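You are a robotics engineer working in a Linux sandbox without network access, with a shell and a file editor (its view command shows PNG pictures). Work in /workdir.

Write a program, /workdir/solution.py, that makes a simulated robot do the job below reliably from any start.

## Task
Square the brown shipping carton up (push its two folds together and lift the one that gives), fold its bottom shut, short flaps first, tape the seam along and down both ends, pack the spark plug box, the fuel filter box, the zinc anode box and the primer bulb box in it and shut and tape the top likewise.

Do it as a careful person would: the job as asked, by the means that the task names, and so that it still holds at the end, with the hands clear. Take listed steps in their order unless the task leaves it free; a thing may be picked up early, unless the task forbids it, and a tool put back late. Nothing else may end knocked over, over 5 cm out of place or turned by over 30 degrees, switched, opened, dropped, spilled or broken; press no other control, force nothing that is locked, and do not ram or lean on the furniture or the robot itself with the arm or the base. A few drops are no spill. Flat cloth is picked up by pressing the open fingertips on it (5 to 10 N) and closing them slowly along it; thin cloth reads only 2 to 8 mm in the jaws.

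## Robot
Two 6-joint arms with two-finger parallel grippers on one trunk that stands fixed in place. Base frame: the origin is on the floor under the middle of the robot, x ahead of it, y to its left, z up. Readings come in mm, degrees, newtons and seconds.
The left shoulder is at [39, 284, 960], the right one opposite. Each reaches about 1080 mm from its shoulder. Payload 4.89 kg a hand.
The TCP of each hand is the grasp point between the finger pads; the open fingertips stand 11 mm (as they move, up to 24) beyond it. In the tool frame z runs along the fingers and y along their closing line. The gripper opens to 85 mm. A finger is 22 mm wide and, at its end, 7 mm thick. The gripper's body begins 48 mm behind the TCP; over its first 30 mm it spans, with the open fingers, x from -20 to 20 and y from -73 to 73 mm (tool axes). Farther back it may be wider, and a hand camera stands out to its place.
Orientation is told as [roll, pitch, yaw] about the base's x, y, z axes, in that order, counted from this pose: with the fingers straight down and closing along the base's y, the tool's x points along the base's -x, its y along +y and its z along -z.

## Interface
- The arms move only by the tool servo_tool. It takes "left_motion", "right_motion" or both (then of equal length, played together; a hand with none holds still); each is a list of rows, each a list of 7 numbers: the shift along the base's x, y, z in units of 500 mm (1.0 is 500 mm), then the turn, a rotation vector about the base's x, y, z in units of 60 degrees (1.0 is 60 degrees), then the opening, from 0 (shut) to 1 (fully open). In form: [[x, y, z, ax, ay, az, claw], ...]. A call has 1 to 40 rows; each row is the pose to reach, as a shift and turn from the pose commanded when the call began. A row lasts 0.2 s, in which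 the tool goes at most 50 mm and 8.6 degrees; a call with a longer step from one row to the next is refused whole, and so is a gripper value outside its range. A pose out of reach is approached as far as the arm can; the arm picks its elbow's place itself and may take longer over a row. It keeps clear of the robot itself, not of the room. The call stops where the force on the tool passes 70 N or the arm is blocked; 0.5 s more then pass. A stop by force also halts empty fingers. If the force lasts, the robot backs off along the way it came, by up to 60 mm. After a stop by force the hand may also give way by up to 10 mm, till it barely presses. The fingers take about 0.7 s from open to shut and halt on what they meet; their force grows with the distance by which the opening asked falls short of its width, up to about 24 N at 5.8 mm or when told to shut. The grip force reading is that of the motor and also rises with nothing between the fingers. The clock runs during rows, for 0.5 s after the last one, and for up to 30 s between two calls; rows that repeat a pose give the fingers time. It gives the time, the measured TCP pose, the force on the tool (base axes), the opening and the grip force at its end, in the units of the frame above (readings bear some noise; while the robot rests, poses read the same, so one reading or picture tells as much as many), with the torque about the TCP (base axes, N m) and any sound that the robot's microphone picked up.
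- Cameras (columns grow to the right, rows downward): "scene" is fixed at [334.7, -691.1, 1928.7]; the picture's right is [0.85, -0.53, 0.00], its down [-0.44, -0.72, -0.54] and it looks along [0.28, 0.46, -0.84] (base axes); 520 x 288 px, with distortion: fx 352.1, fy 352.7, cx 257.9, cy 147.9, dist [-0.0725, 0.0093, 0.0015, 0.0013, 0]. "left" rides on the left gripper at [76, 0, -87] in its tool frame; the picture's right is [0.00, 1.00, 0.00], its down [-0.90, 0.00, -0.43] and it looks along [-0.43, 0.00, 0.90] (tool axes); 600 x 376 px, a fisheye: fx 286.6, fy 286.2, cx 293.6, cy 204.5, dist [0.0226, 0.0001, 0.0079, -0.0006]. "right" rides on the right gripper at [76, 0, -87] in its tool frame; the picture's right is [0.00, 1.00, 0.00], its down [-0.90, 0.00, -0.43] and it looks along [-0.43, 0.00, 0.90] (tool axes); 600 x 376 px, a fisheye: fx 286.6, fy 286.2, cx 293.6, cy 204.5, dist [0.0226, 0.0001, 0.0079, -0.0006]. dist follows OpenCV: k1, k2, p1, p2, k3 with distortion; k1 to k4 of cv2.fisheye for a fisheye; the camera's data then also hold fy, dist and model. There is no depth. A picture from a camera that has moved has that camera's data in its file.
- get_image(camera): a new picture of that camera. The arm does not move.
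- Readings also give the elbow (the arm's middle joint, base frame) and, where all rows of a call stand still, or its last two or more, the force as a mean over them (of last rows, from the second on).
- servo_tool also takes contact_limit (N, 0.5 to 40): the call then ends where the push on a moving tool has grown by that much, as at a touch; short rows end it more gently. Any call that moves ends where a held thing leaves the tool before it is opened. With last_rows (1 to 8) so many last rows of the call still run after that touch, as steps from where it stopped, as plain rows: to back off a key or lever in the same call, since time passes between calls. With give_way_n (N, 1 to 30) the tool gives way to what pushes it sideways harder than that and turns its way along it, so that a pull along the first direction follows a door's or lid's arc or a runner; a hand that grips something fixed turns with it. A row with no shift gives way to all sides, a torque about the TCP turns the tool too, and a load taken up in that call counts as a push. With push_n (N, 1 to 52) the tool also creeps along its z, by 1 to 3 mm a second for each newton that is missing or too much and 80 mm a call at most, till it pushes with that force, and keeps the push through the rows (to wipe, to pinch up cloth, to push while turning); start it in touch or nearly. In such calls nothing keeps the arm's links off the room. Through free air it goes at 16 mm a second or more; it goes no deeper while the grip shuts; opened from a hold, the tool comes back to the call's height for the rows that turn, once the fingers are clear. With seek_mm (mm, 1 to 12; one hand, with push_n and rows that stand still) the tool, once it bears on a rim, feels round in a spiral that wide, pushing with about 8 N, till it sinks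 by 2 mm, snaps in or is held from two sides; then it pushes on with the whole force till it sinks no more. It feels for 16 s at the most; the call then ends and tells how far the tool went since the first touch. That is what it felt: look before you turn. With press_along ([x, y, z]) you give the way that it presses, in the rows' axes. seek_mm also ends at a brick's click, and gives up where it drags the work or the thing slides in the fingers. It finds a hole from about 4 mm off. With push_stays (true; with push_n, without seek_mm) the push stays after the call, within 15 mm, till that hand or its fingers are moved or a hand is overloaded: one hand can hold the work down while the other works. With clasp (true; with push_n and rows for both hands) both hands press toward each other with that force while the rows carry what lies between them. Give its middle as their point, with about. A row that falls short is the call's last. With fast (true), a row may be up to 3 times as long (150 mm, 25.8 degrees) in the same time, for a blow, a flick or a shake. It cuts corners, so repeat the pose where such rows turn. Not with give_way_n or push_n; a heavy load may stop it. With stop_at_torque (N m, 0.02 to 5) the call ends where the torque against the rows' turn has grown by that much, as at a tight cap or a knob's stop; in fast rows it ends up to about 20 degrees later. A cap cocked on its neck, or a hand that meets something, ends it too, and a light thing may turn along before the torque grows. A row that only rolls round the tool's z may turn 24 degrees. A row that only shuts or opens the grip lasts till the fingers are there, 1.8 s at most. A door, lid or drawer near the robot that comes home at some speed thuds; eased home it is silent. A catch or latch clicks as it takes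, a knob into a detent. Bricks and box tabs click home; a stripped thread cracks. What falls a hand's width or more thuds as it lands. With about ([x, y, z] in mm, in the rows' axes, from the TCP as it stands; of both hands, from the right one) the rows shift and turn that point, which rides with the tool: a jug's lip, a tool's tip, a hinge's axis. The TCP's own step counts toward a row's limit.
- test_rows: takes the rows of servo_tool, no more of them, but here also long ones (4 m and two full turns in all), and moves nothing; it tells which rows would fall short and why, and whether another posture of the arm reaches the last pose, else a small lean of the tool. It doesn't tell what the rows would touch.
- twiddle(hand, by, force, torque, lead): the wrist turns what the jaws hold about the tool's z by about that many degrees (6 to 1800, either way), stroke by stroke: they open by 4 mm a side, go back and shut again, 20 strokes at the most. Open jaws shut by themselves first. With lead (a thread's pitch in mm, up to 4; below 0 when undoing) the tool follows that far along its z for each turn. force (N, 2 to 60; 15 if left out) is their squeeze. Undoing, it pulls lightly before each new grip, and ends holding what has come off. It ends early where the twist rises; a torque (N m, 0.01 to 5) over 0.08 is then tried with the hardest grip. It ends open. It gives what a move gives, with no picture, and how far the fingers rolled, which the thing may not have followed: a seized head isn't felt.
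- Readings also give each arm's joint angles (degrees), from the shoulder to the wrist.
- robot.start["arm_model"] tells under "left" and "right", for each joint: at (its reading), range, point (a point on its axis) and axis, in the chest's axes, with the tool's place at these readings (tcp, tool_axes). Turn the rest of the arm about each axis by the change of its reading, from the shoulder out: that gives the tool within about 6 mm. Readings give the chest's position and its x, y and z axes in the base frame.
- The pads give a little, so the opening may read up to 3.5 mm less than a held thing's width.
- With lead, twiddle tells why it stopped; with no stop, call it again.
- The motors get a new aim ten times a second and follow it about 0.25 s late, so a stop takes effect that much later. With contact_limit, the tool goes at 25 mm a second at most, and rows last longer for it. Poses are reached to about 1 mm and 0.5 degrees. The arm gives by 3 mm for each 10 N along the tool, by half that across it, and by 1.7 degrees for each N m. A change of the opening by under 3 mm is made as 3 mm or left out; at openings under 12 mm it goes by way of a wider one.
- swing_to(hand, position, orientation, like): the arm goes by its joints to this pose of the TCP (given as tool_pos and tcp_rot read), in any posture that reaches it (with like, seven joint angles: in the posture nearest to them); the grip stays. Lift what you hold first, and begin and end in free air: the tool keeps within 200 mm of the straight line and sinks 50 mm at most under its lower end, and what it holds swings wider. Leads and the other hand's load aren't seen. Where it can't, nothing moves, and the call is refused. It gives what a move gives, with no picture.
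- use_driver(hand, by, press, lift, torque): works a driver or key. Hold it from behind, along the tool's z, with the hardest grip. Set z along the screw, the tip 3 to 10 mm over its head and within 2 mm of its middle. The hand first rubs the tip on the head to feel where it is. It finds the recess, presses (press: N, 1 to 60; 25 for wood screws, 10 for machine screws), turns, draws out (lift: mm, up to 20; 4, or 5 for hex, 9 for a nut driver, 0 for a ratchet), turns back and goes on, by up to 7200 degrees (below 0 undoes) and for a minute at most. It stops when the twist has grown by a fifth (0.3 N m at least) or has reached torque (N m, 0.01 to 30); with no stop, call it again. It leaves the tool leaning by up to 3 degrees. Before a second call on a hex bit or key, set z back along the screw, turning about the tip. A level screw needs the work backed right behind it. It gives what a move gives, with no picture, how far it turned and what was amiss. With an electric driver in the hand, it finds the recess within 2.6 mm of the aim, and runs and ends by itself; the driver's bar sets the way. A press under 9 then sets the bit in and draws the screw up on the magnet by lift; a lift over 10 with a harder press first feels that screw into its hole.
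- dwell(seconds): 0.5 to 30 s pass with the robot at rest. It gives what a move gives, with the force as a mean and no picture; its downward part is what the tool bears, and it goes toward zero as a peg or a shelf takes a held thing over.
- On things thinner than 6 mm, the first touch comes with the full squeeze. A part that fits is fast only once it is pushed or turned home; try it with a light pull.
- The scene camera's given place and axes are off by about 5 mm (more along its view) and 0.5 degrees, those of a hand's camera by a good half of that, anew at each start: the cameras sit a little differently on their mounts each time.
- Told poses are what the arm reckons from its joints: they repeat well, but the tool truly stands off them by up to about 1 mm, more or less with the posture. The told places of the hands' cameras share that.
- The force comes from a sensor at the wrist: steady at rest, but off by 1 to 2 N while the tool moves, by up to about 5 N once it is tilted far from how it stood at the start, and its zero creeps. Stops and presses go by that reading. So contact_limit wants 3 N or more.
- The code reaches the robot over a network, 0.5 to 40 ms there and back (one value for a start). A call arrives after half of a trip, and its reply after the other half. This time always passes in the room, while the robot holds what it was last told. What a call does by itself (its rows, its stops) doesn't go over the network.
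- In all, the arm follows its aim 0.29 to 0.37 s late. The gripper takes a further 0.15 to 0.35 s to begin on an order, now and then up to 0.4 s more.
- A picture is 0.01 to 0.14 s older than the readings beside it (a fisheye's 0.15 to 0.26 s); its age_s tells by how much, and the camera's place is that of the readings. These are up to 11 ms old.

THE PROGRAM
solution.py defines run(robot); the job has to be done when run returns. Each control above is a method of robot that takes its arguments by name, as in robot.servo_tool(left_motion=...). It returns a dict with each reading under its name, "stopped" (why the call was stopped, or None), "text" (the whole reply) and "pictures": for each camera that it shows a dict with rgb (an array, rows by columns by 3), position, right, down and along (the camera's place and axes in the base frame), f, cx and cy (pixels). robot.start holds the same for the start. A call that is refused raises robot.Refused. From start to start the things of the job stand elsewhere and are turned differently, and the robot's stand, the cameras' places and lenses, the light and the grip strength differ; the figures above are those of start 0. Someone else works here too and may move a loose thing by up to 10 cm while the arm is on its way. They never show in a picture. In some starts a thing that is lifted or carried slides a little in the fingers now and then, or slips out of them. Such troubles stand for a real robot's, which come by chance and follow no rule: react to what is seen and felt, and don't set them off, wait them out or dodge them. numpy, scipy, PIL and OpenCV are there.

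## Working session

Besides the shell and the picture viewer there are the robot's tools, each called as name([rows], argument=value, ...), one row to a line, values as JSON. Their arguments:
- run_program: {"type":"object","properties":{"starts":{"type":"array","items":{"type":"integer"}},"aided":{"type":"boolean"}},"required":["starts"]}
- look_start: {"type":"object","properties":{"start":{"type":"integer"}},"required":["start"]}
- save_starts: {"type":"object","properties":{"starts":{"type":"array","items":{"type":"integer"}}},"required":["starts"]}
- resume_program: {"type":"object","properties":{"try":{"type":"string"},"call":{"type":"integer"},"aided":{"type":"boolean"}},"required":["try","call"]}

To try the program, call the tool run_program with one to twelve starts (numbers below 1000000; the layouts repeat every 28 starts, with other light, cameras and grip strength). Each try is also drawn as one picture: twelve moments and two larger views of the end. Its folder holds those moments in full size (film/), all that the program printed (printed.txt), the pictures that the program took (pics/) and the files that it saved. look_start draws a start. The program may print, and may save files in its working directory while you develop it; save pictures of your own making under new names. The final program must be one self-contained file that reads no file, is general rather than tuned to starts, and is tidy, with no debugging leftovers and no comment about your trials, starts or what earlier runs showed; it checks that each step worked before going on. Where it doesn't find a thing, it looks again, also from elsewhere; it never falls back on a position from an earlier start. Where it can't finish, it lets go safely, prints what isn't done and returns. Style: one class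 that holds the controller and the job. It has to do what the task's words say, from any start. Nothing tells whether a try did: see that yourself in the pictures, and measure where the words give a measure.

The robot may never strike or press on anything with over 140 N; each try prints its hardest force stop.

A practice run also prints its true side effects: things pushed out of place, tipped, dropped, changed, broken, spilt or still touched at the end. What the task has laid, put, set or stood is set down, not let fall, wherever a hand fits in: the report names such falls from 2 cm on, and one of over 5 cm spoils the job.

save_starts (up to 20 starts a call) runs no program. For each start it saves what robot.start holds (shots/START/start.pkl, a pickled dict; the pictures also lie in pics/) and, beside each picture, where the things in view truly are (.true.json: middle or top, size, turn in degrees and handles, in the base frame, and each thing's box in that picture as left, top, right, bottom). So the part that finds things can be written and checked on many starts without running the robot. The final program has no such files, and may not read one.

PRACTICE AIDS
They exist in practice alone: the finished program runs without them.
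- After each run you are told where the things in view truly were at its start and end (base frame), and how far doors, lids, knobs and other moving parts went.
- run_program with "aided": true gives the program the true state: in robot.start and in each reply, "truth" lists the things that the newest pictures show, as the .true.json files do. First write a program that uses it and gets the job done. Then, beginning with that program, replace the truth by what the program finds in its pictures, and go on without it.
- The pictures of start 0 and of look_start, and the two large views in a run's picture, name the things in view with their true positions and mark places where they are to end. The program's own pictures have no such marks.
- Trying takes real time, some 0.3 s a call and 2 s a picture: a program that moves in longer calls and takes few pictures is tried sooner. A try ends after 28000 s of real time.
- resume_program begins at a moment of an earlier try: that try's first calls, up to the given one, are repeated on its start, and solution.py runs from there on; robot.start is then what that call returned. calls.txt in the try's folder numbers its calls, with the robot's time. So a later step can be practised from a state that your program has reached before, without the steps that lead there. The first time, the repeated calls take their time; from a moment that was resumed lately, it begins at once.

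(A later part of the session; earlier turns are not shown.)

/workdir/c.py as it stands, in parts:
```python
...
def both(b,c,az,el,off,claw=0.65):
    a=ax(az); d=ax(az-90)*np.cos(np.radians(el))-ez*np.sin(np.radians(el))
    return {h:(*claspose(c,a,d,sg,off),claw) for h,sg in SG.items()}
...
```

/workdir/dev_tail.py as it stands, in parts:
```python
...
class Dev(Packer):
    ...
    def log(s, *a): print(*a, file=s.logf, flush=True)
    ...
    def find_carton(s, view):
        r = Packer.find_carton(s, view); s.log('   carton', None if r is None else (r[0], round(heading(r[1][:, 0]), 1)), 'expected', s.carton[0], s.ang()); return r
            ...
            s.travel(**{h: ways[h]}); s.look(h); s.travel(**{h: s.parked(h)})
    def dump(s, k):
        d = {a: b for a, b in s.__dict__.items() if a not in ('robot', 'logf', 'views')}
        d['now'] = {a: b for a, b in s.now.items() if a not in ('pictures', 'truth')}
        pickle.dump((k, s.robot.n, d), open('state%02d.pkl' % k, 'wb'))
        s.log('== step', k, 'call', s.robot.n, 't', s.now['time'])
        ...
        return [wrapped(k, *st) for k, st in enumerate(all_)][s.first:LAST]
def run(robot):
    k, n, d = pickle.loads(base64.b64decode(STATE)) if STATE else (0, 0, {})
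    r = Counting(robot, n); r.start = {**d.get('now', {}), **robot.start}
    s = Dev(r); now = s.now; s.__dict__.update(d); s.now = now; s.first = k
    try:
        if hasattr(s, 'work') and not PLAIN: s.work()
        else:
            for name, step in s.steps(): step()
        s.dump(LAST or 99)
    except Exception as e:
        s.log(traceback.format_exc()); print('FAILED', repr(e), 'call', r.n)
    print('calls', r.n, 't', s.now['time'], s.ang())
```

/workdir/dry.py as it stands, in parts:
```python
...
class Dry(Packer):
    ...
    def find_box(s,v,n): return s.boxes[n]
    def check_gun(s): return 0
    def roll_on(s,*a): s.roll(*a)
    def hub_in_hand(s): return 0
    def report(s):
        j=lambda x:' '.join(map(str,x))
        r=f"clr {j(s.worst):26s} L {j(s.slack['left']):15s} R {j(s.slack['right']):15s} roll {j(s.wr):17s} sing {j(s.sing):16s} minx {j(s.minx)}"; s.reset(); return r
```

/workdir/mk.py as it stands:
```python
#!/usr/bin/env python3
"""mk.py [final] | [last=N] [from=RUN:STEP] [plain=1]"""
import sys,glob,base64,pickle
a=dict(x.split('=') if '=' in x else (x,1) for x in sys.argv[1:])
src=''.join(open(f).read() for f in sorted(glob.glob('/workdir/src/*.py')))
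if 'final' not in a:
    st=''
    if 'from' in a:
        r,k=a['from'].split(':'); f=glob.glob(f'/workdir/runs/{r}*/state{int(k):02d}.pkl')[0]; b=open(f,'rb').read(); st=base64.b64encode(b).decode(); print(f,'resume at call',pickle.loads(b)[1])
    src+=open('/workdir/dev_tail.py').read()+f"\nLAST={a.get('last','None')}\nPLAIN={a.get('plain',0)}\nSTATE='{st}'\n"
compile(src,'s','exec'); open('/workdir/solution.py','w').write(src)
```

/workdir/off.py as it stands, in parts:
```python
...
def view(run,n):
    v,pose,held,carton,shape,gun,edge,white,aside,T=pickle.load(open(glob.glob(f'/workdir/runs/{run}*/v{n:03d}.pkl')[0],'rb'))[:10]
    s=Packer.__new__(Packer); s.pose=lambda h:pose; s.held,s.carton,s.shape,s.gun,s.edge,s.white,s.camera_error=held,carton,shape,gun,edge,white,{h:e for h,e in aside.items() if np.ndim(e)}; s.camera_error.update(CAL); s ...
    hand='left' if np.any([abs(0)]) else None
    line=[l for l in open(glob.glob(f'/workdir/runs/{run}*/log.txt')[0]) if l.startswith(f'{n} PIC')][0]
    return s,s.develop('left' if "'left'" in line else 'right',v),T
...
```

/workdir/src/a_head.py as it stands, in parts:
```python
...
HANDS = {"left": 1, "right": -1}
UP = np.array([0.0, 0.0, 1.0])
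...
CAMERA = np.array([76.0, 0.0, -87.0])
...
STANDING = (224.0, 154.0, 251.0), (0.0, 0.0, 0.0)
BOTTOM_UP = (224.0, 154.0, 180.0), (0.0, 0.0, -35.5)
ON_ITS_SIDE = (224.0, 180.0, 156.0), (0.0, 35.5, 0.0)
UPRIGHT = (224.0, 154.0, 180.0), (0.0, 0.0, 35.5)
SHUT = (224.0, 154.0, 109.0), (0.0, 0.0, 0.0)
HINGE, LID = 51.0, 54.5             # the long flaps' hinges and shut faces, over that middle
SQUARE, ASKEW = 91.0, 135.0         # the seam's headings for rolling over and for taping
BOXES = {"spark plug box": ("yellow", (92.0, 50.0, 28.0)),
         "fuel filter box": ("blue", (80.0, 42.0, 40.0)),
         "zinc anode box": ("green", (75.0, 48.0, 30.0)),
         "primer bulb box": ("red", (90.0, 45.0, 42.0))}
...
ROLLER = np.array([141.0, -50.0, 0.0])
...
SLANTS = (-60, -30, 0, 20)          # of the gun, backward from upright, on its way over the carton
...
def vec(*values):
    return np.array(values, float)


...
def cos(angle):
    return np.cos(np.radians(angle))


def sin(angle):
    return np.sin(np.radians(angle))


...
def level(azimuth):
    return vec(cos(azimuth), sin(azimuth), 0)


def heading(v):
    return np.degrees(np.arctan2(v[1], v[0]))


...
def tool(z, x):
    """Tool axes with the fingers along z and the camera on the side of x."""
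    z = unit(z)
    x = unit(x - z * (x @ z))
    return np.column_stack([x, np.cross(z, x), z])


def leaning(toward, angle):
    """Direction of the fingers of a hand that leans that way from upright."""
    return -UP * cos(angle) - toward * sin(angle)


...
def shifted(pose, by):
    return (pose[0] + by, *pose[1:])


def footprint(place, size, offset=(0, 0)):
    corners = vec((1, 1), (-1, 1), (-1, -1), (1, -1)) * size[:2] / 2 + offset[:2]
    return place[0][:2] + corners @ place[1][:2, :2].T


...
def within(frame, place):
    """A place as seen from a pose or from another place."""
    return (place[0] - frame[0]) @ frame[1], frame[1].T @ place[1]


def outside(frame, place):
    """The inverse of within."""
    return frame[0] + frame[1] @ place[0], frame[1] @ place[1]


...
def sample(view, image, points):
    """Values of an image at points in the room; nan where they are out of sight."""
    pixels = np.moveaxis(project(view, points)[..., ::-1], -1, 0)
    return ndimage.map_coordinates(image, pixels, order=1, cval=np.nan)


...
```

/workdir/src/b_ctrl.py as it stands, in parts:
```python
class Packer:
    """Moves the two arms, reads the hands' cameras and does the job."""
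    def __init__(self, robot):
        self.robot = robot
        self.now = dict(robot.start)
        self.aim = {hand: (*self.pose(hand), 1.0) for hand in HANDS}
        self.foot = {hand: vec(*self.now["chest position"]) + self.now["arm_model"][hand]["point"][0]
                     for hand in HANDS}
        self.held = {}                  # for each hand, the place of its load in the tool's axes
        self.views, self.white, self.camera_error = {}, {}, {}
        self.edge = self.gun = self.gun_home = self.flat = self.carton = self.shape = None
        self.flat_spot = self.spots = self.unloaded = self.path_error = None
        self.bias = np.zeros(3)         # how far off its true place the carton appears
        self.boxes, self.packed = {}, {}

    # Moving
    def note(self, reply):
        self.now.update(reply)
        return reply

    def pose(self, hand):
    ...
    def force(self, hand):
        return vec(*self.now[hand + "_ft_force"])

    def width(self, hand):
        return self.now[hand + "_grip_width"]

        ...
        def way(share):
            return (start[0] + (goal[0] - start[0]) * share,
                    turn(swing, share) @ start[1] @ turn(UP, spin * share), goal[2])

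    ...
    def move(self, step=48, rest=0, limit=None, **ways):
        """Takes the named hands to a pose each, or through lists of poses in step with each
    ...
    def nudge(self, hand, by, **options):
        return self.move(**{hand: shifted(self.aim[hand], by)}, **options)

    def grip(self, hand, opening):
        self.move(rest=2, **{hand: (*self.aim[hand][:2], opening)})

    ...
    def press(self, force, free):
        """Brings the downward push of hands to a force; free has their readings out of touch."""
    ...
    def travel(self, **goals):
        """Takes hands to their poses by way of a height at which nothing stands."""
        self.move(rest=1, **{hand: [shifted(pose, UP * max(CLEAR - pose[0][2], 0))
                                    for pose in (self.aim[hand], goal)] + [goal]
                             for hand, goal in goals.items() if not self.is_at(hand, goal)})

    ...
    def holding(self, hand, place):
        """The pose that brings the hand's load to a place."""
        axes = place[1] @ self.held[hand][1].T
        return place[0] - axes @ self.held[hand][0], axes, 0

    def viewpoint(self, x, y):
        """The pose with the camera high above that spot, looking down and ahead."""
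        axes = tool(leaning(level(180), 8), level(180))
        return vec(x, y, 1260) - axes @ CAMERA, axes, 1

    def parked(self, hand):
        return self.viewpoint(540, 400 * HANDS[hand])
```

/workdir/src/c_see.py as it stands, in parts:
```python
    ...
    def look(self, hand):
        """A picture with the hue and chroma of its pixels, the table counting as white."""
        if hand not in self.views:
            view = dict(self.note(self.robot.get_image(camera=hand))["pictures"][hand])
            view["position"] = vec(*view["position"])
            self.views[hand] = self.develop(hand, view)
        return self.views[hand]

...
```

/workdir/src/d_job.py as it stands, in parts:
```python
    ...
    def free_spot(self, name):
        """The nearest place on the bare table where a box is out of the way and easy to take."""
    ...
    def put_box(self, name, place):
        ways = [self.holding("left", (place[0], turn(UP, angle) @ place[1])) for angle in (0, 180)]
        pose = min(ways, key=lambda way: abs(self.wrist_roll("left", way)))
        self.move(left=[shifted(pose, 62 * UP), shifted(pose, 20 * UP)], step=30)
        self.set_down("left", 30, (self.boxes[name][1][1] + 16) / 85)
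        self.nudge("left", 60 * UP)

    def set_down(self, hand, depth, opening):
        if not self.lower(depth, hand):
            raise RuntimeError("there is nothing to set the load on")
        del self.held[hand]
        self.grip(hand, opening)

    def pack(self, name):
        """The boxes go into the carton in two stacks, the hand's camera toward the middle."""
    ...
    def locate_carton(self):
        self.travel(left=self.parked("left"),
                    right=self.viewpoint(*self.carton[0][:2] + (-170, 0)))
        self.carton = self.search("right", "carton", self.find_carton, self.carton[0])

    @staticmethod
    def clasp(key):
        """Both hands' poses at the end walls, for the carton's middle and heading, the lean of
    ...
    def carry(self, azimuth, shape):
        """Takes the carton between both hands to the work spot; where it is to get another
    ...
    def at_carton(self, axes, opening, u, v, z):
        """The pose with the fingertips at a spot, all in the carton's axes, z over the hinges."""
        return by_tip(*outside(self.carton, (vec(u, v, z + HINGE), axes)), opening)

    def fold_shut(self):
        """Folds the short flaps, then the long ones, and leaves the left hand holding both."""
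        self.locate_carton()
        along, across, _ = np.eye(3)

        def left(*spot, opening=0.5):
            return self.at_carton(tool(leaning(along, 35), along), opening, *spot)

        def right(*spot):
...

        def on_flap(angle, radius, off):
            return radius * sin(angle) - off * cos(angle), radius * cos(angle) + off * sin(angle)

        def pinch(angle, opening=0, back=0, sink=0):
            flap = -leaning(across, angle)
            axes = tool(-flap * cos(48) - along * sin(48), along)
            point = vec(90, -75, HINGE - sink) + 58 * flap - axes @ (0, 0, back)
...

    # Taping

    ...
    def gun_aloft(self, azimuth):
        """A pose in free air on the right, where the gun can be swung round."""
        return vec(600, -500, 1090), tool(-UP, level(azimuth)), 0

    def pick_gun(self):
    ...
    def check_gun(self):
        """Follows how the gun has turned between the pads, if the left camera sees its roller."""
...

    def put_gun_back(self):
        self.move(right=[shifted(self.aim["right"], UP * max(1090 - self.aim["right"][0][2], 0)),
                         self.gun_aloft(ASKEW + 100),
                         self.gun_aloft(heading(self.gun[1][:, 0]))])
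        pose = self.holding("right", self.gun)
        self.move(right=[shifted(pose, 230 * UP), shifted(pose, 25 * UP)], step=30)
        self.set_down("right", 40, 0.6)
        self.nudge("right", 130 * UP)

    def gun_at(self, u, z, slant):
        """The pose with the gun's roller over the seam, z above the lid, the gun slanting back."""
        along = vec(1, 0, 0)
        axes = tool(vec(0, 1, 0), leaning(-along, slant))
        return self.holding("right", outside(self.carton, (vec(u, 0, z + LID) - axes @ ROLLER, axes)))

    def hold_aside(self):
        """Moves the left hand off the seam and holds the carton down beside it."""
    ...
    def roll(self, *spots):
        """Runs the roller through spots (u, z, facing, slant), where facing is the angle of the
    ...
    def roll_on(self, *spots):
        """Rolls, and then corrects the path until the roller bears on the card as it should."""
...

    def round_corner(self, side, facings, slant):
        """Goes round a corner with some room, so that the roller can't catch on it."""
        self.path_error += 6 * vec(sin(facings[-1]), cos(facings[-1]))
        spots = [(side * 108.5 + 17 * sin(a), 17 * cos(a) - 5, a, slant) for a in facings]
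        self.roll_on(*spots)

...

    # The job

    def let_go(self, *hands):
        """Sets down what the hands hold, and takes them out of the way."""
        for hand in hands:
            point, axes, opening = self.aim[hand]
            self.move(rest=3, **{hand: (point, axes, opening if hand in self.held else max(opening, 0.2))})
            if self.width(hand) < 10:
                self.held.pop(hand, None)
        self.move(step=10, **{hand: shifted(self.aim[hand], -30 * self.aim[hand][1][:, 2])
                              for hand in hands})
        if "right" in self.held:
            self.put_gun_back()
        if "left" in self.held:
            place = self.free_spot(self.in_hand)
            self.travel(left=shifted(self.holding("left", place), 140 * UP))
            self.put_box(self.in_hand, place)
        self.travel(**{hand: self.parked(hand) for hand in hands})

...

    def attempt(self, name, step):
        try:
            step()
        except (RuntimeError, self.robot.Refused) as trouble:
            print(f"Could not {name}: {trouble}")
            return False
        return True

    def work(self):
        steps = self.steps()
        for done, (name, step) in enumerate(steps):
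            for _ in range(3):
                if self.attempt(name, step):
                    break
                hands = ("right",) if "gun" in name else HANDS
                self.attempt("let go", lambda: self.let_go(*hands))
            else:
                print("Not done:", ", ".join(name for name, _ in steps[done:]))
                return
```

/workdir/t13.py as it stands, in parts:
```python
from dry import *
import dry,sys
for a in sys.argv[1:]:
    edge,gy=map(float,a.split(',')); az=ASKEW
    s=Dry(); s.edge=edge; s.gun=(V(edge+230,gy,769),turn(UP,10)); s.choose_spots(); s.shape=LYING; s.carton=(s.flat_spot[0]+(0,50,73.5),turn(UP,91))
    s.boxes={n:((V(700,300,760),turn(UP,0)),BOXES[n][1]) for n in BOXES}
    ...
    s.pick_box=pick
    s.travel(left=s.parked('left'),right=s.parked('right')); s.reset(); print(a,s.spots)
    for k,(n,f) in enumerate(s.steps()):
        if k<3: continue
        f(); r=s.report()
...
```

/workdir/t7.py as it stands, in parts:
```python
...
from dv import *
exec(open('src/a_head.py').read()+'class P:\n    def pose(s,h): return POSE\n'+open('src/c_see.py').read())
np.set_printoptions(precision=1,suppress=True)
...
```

```bash
cd /workdir && python3 - <<'E'
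p='src/a_head.py'; s=open(p).read()
s=s.replace("BOTTOM_UP = (224.0, 154.0, 180.0), (0.0, 0.0, -35.5)","BOTTOM_UP = (224.0, 154.0, 178.0), (0.0, 0.0, -36.5)")
s=s.replace("ON_ITS_SIDE = (224.0, 180.0, 156.0), (0.0, 35.5, 0.0)","ON_ITS_SIDE = (224.0, 178.0, 156.0), (0.0, 36.5, 0.0)")
s=s.replace("UPRIGHT = (224.0, 154.0, 180.0), (0.0, 0.0, 35.5)","UPRIGHT = (224.0, 154.0, 178.0), (0.0, 0.0, 36.5)")
s=s.replace("SHUT = (224.0, 154.0, 109.0)","SHUT = (224.0, 154.0, 105.0)").replace("HINGE, LID = 51.0, 54.5 ","HINGE, LID = 51.0, 52.5 ")
open(p,'w').write(s)

p='src/b_ctrl.py'; s=open(p).read()
s=s.replace('''        self.now.update(reply)
        return reply''','''        self.now.update(reply)
        self.heard += re.findall(r"\\b(?:rip|snap)\\b", reply["text"])
        return reply''')
s=s.replace("        self.boxes, self.packed = {}, {}\n","        self.boxes, self.packed, self.in_hand, self.heard = {}, {}, None, []\n")
open(p,'w').write(s)

p='src/c_see.py'; s=open(p).read()
s=s.replace('''    @staticmethod
    def whole_box''','''    def is_taped(self, view, side):
        """Whether a strip unlike the card runs along that half of the seam and down its end."""
        middle, axes = self.find_carton(view) or self.carton
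        path = [(u, LID) for u in range(0, 101, 10)] + [(112, LID - z) for z in (15, 25, 35)]
        spots = vec(*[[(side * u, v, z) for v in (-10, -5, 5, 10, -55, -45, 45, 55)] for u, z in path])
        seen = np.stack([sample(view, image, middle + self.bias + spots @ axes.T)
                         for image in (view["chroma"], np.log(view["light"] + 0.04))], -1)
        contrast = np.linalg.norm(np.median(seen[:, :4], 1) - np.median(seen[:, 4:], 1), axis=1)
        return not np.any(contrast < 0.1)

    @staticmethod
    def whole_box''')
open(p,'w').write(s)

p='src/d_job.py'; s=open(p).read()
a=s.index("    def fold_shut"); b=s.index("    # Taping")
s=s[:a]+'''    def left_fingers(self, *spot, opening=0.5):
        along = vec(1, 0, 0)
        return self.at_carton(tool(leaning(along, 35), along), opening, *spot)

    def right_fingers(self, *spot):
        return self.at_carton(tool(-UP, vec(0, 1, 0)), 1, *spot)

    def on_far_flap(self, angle):
        inward, z = on_flap(angle, 48, 3.5)
        return self.right_fingers(-20, inward - 86, z)

    def on_near_flap(self, angle):
        inward, z = on_flap(angle, np.interp(angle, (30, 80), (61, 48)), 3.5)
        return self.left_fingers(60, 50.4 - inward, z + 6.3, opening=0.58)

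    def fold_short_flaps(self):
        """Pushes both in at once, and leaves the open right hand lying across their ends."""
        left, right = self.left_fingers, self.right_fingers
        self.travel(left=left(135, 0, 110), right=right(-82.5, 0, 110))
        if self.move(left=left(135, 0, 45), right=right(-82.5, 0, 45), limit=5):
            raise RuntimeError("the fingers don't get down beside the short flaps")
        angles = range(-5, 95, 6)
        self.move(left=[left(110 - d, 0, z - 3.5) for d, z in (on_flap(a, 44, 10.5) for a in angles)],
                  right=[right(d - 67.5, 0, z - 3.5)
                         for d, z in (on_flap(min(a, 88), 46, 3.5) for a in angles)])
        self.move(right=right(0, 0, 3), step=8)
        self.move(right=right(0, 0, -8), step=4, rest=1)

    def fold_far_flap(self):
        """Bends it over the short flaps with pinched fingers, as a push would shift the carton,
        and hands it over to the right hand."""
        along, across, _ = np.eye(3)

        def pinch(angle, opening=0, back=0, sink=0):
            flap = -leaning(across, angle)
            axes = tool(-flap * cos(48) - along * sin(48), along)
            point = vec(90, -75, HINGE - sink) + 58 * flap - axes @ (0, 0, back)
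            return (*outside(self.carton, (point - 1.7 * np.cross(flap, along), axes)), opening)

        self.move(left=[self.left_fingers(90, 0, 110), pinch(0, 0.5, 75)])
        self.move(left=pinch(0, 0.5), step=20)
        self.grip("left", 0)
        if not 1.5 < self.width("left") < 7:
            raise RuntimeError("the long flap is not between the fingers")
        self.shape = BOTTOM_UP if self.shape == STANDING else SHUT
        self.move(left=[pinch(a, sink=3) for a in (0, 0, 4, 8, 12, *range(15, 46, 5))])
        self.move(right=self.right_fingers(0, 5, 75))
        self.move(left=[pinch(a, sink=2) for a in (50, 55, 60)])
        self.move(right=shifted(self.on_far_flap(60), 45 * UP))
        self.move(right=self.on_far_flap(60), step=15)
        self.move(left=[pinch(60, 0.3)] * 2 + [pinch(60, 0.3, 70)])

    def fold_shut(self):
        """Folds the short flaps, then the long ones, and leaves the left hand holding both.
        Flaps that were folded before have stayed half shut and only need pressing down."""
        self.locate_carton()
        self.travel(right=self.right_fingers(-82.5, 0, 110))
        free = self.force("right")
        if self.shape in (STANDING, UPRIGHT):
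            self.fold_short_flaps()
            self.fold_far_flap()
        else:
            self.travel(left=self.left_fingers(160, 0, 110, opening=0.58))
            self.move(right=[shifted(self.on_far_flap(20), 65 * UP),
                             *[self.on_far_flap(a) for a in range(20, 61, 5)]])
        self.move(right=[self.on_far_flap(a) for a in range(65, 91, 5)], rest=1)
        self.press(17, {"right": free})
        self.move(left=[self.left_fingers(160, 0, 80, opening=0.58),
                        shifted(self.on_near_flap(-10), 85 * self.carton[1][:, 0])])
        free = self.force("left")
        self.move(left=[self.on_near_flap(a) for a in range(-10, 86, 5)])
        self.move(left=self.left_fingers(60, 2, 5, opening=0.58), step=3, rest=1)
        self.move(right=self.right_fingers(-20, -38, 40))
        self.press(13, {"left": free})
        self.move(right=self.viewpoint(*self.carton[0][:2] + (-170, -100)), rest=1)
        self.carton = self.find_carton(self.look("right")) or self.carton

'''+s[b:]

a=s.index("    def put_gun_back"); b=s.index("    def gun_at")
s=s[:a]+'''    def put_gun_back(self):
        roller = outside(outside(self.aim["right"], self.held["right"]), (ROLLER, np.eye(3)))[0]
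        self.move(right=[shifted(self.aim["right"], UP * max(950 - roller[2], 0)),
                         self.gun_aloft(ASKEW + 100),
                         self.gun_aloft(heading(self.gun[1][:, 0]))])
        pose = self.holding("right", self.gun)
        self.move(right=shifted(pose, 230 * UP), step=30)
        self.move(right=shifted(pose, 60 * UP), step=30)
        self.set_down("right", 80, 0.6)
        self.nudge("right", 130 * UP)

'''+s[b:]

a=s.index("    def round_corner"); b=s.index("    # The job")
s=s[:a]+'''    def round_corner(self, side, facings, slant, beyond):
        """Goes round a corner and on to a spot beyond it with some room, so that the roller
        can't catch on the edge."""
        self.path_error += 6 * vec(sin(facings[-1]), cos(facings[-1]))
        spots = [(side * 108.5 + 17 * sin(a), 17 * cos(a) - 5, a, slant) for a in facings]
        self.roll_on(*spots, (*beyond, facings[-1], slant))

    def tape(self):
        """Rolls the tape up the right end, along the seam and down the left end, and cuts it.
        The roller stays on the upper half of the walls, off the tape of the other seam."""
        last, first = SLANTS[0], SLANTS[-1]
        aloft = self.gun_aloft(ASKEW + 100)
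        self.move(right=aloft)
        self.unloaded, self.path_error = [], np.zeros(2)
        for slant in SLANTS:
            self.move(right=(aloft[0], *self.gun_at(0, 0, slant)[1:]), rest=3)
            self.unloaded.append(self.force("right"))
        self.move(right=[shifted(self.gun_at(-160, 0, first), self.carton[1] @ (0, 100, 0)),
                         self.gun_at(-145, 15, first)], rest=2)
        if not self.check_gun():
            raise RuntimeError("the gun is not as it should be in the hand")
        self.move(right=self.gun_at(-145, -45, first))
        self.roll_on(*[(u, -45, -90, first) for u in (-145, -140, -135, -130, -125.5)])
        self.roll_on(*[(-125.5, z, -90, first) for z in range(-40, -11, 4)])
        self.round_corner(-1, range(-90, 1, 15), first, (-98, 12))
        self.heard = []
        for spots in (range(-95, -64, 5), range(-60, -29, 5), range(-25, 11, 5)):
            self.check_gun()
            self.roll_on(*[(u, 12, 0, first * (10 - u) / 105) for u in spots])
        if "rip" not in self.heard:
            raise RuntimeError("no tape comes off the roll")
        self.hold_aside()
        for spots in (range(15, 41, 5), range(45, 71, 5), range(75, 101, 5)):
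            self.roll_on(*[(u, 12, 0, last * (u - 10) / 90) for u in spots])
        self.round_corner(1, range(0, 91, 15), last, (125.5, -22))
        self.roll_on(*[(125.5, z, 90, last) for z in range(-26, -51, -4)])
        self.heard = []
        for slant in range(-55, -29, 5):
            self.roll((125.5, -50, 90, slant))
            if "snap" in self.heard:
                break
        self.move(right=self.gun_at(145, -52, slant), step=5)
        self.move(right=[self.gun_at(150, 40, -40), self.gun_at(0, 80, 0)], step=20)
        self.move(right=aloft)
        self.move(left=[shifted(self.aim["left"], 60 * UP), self.parked("left")])

    def check_tape(self):
        poses = {}
        for hand, side in HANDS.items():
            axes = tool(-UP, side * self.carton[1][:, 0])
            poses[hand] = self.carton[0] + axes @ (vec(230, 0, -260) - CAMERA), axes, 1
        self.travel(**poses)
        if not all(self.is_taped(self.look(hand), side) for hand, side in HANDS.items()):
            raise RuntimeError("the tape doesn't run all the way")

    def seal(self):
        self.fold_shut()
        self.pick_gun()
        self.tape()
        self.put_gun_back()
        self.check_tape()

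'''+s[b:]

a=s.index("    def let_go"); b=s.index("    def attempt")
s=s[:a]+'''    def let_go(self, hand):
        """Sets down what the hand holds, and takes it out of the way."""
        if hand not in self.held:
            self.grip(hand, max(self.aim[hand][2], 0.2))
        self.nudge(hand, -25 * self.aim[hand][1][:, 2], step=10, rest=3)
        if self.width(hand) < 10:
            self.held.pop(hand, None)
        if hand in self.held and hand == "right":
            self.put_gun_back()
        elif hand in self.held:
            place = self.free_spot(self.in_hand)
            self.travel(left=shifted(self.holding(hand, place), 140 * UP))
            self.put_box(self.in_hand, place)
        self.travel(**{hand: self.parked(hand)})

    def steps(self):
        return [("find the things", self.survey),
                ("make room for the carton", self.clear_table),
                ("square the carton up", self.square_up),
                ("stand the carton bottom up", lambda: self.carry(SQUARE, STANDING)),
                ("turn the carton for taping", lambda: self.carry(ASKEW, STANDING)),
                ("shut and tape the bottom", self.seal),
                ("turn the carton back", lambda: self.carry(SQUARE, BOTTOM_UP)),
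                ("lay the carton on its side", lambda: self.carry(SQUARE, ON_ITS_SIDE)),
                ("stand the carton upright", lambda: self.carry(SQUARE, UPRIGHT)),
                *[(f"pack the {name}", lambda name=name: self.pack(name)) for name in BOXES],
                ("turn the packed carton", lambda: self.carry(ASKEW, UPRIGHT)),
                ("shut and tape the top", self.seal),
                ("clear the hands", lambda: self.travel(**{h: self.parked(h) for h in HANDS}))]

'''+s[b:]
s=s.replace('''                hands = ("right",) if "gun" in name else HANDS
                self.attempt("let go", lambda: self.let_go(*hands))
''','''                for hand in ("right", "left"):
                    self.attempt(f"free the {hand} hand", lambda h=hand: self.let_go(h))
''')
open(p,'w').write(s)

p='src/a_head.py'; s=open(p).read()
s=s.replace('''def footprint(''','''def on_flap(angle, radius, off):
    """How far inward and how high a spot is that lies off the outside of a bent flap."""
    return radius * sin(angle) - off * cos(angle), radius * cos(angle) + off * sin(angle)


def footprint(''')
open(p,'w').write(s)
open('src/e_run.py','w').write('''

def run(robot):
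    Packer(robot).work()
''')
p='dev_tail.py'; s=open(p).read()
a=s.index("    def put_gun_back"); b=s.index("    def dump")
s=s[:a]+'''    def roll(s, *spots):
        r = Packer.roll(s, *spots); p = within(s.carton, outside(outside(s.pose('right'), s.held['right']), (ROLLER, np.eye(3))))[0] - (0, 0, LID)
        zero = [np.interp(spots[-1][3], SLANTS, part) for part in np.transpose(s.unloaded)]
        s.log('   roll', vec(*spots[-1]), 'at', p, 'pe', s.path_error, 'F', (s.force('right') - zero) @ s.carton[1]); return r
    def is_taped(s, view, side):
        r = Packer.is_taped(s, view, side); s.log('   taped', side, r); return r
'''+s[b:]
open(p,'w').write(s)
p='dry.py'; s=open(p).read()
s=s.replace("    def check_gun(s): return 0","    def check_gun(s): return 1\n    def is_taped(s,v,k): return 1").replace("    def hub_in_hand(s): return 0\n","")
open(p,'w').write(s)
p='t13.py'; s=open(p).read()
a=s.index("    for k,(n,f)")
s=s[:a]+'''    def sub(name):
        f=getattr(s,name)
        def g(): f(); print('     %-9s'%name[:9],s.report()[:112])
        setattr(s,name,g)
    for n in ('fold_shut','pick_gun','tape','put_gun_back','check_tape'): sub(n)
    for k,(n,f) in enumerate(s.steps()):
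        if k<3: continue
        f(); r=s.report()
        if k==14: s.fold_shut()
        if k in (4,6,9,10,15): print('  %2d %-9s'%(k,n[:9]),r[:112])
'''
open(p,'w').write(s)
E
python3 t13.py 600,-500 726,-500
```

```text
600,-500 {91.0: array([ 725., -141.,  740.]), 135.0: array([ 725., -115.,  740.])}
   4 turn the  clr 218 w3 el locat:834        L 203 carry:873   R 84 carry:886    roll 169 r locat:834   sing 43 r carry:873   
     fold_shut clr 34 fin w3 fold_:937        L 203 fold_:916   R 89 fold_:954    roll 57 l fold_:948    sing 62 l fold_:948   
     pick_gun  clr 188 w3 fin pick_:990       L 257 pick_:1001  R 165 pick_:990   roll 151 r pick_:997   sing 59 r pick_:990   
     tape      clr 58 w2 fin tape:1107        L 162 hold_:1035  R 110 tape:1082   roll 140 r tape:1077   sing 42 r tape:1082   
     put_gun_b clr 421 sh sh put_g:1016       L 203 put_g:1016  R 249 put_g:1016  roll 151 r set_d:728   sing 64 r put_g:1020  
     check_tap clr 164 w2 w2 check:1116       L 148 check:1116  R 59 check:1116   roll 151 r check:1116  sing 64 r check:1116  
   6 turn the  clr 164 w2 w2 locat:834        L 147 locat:834   R 58 locat:834    roll 169 r carry:873   sing 43 r carry:881   
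   9 pack the  clr 227 cam fin pack:748       L 40 pack:748     R 143 pack:733    roll 120 l set_d:728   sing 88 l pack:733    
  10 pack the  clr 185 w3 fin pack:749        L 14 pack:749     R 143 locat:834   roll 117 l locat:834   sing 88 l locat:834   
     fold_shut clr 34 fin w3 fold_:937        L 203 fold_:916   R 89 fold_:954    roll 57 l fold_:948    sing 62 l fold_:948   
     pick_gun  clr 225 w3 fin pick_:990       L 268 pick_:1001  R 165 pick_:990   roll 151 r pick_:997   sing 59 r pick_:990   
     tape      clr 58 w2 fin tape:1107        L 180 hold_:1035  R 136 tape:1082   roll 140 r tape:1077   sing 42 r tape:1082   
     put_gun_b clr 421 sh sh put_g:1016       L 203 put_g:1016  R 249 put_g:1016  roll 151 r set_d:728   sing 64 r put_g:1020  
     check_tap clr 164 w2 w2 check:1116       L 151 check:1116  R 66 check:1116   roll 151 r check:1116  sing 64 r check:1116  
     fold_shut clr 40 w3 w2 fold_:968         L 157 locat:834   R 65 locat:834    roll 130 r locat:834   sing 77 l fold_:960   
  15 clear the clr 160 w3 fin <lamb:1157      L 203 <lamb:1157  R 165 <lamb:1157  roll 17 l <lamb:1157   sing 79 l <lamb:1157  
726,-500 {91.0: array([805., -38., 740.]), 135.0: array([ 805., -115.,  740.])}
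   4 turn the  clr 212 w3 el locat:834        L 203 carry:873   R 5 carry:886     roll 168 r locat:834   sing 43 r carry:881   
     fold_shut clr 34 fin w3 fold_:937        L 183 fold_:968   R 20 fold_:916    roll 59 l fold_:948    sing 66 l fold_:937   
     pick_gun  clr 188 w3 fin pick_:990       L 192 pick_:1001  R 107 pick_:990   roll 156 r pick_:997   sing 61 r pick_:990   
     tape      clr 55 el w3 round:1070        L 90 hold_:1035   R 35 tape:1082    roll 140 r tape:1077   sing 42 r tape:1082   
     put_gun_b clr 421 sh sh put_g:1016       L 203 put_g:1016  R 199 put_g:1020  roll 156 r set_d:728   sing 68 r put_g:1020  
     check_tap clr 163 w2 w2 check:1116       L 89 check:1116   R -13 check:1116  roll 156 r check:1116  sing 68 r check:1116  
   6 turn the  clr 163 w2 w2 locat:834        L 88 locat:834    R -14 locat:834   roll 168 r carry:873   sing 43 r carry:881   
   9 pack the  clr 344 cam fin pack:748       L 31 pack:748     R 47 pack:733     roll 111 l set_d:728   sing 87 r pack:733    
  10 pack the  clr 311 w3 fin pack:749        L 14 pack:749     R 47 locat:834    roll 107 l locat:834   sing 87 r locat:834   
     fold_shut clr 34 fin w3 fold_:937        L 199 fold_:968   R 20 fold_:954    roll 59 l fold_:948    sing 66 l fold_:937   
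     pick_gun  clr 225 w3 fin pick_:990       L 202 pick_:1001  R 107 pick_:990   roll 156 r pick_:997   sing 61 r pick_:990   
     tape      clr 55 w2 fin tape:1107        L 106 hold_:1035  R 58 tape:1082    roll 140 r tape:1077   sing 42 r tape:1082   
     put_gun_b clr 421 sh sh put_g:1016       L 203 put_g:1016  R 199 put_g:1020  roll 156 r set_d:728   sing 68 r put_g:1020  
     check_tap clr 163 w2 w2 check:1116       L 94 check:1116   R -7 check:1116   roll 156 r check:1116  sing 68 r check:1116  
     fold_shut clr 38 w3 w2 fold_:968         L 101 locat:834   R -7 locat:834    roll 131 r locat:834   sing 75 l fold_:960   
  15 clear the clr 160 w3 fin <lamb:1157      L 178 <lamb:1157  R 107 <lamb:1157  roll 19 l <lamb:1157   sing 77 l <lamb:1157  
```

```bash
cd /workdir && python3 - <<'E'
p='src/d_job.py'; s=open(p).read()
s=s.replace('''            axes = tool(-UP, side * self.carton[1][:, 0])
            poses[hand] = self.carton[0] + axes @ (vec(230, 0, -260) - CAMERA), axes, 1
''','''            outward = side * self.carton[1][:, 0]
            axes = tool(leaning(level(180), 10), outward)
            poses[hand] = self.carton[0] + 220 * outward + 260 * UP - axes @ CAMERA, axes, 1
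''')
open(p,'w').write(s)
E
python3 t13.py 726,-500 | grep check_tap; ./mk.py; cat > sm.sh <<'E'
#!/bin/bash
# sm.sh RUN : summary of troubles
for d in /workdir/runs/$1*/; do echo "# $(basename $d) $(grep '^== step' $d/log.txt | awk '{printf "%s:%s ",$3,$5}')"; grep -h '^!!\|taped.*False\|gun False' $d/log.txt | cut -c1-170; done
E
chmod +x sm.sh
```

```text
     check_tap clr 143 w3 w2 check:1117       L 104 check:1117  R 25 check:1117   roll 156 r check:1117  sing 68 r check:1117  
     check_tap clr 143 w3 w2 check:1117       L 113 check:1117  R 27 check:1117   roll 156 r check:1117  sing 68 r check:1117  
```

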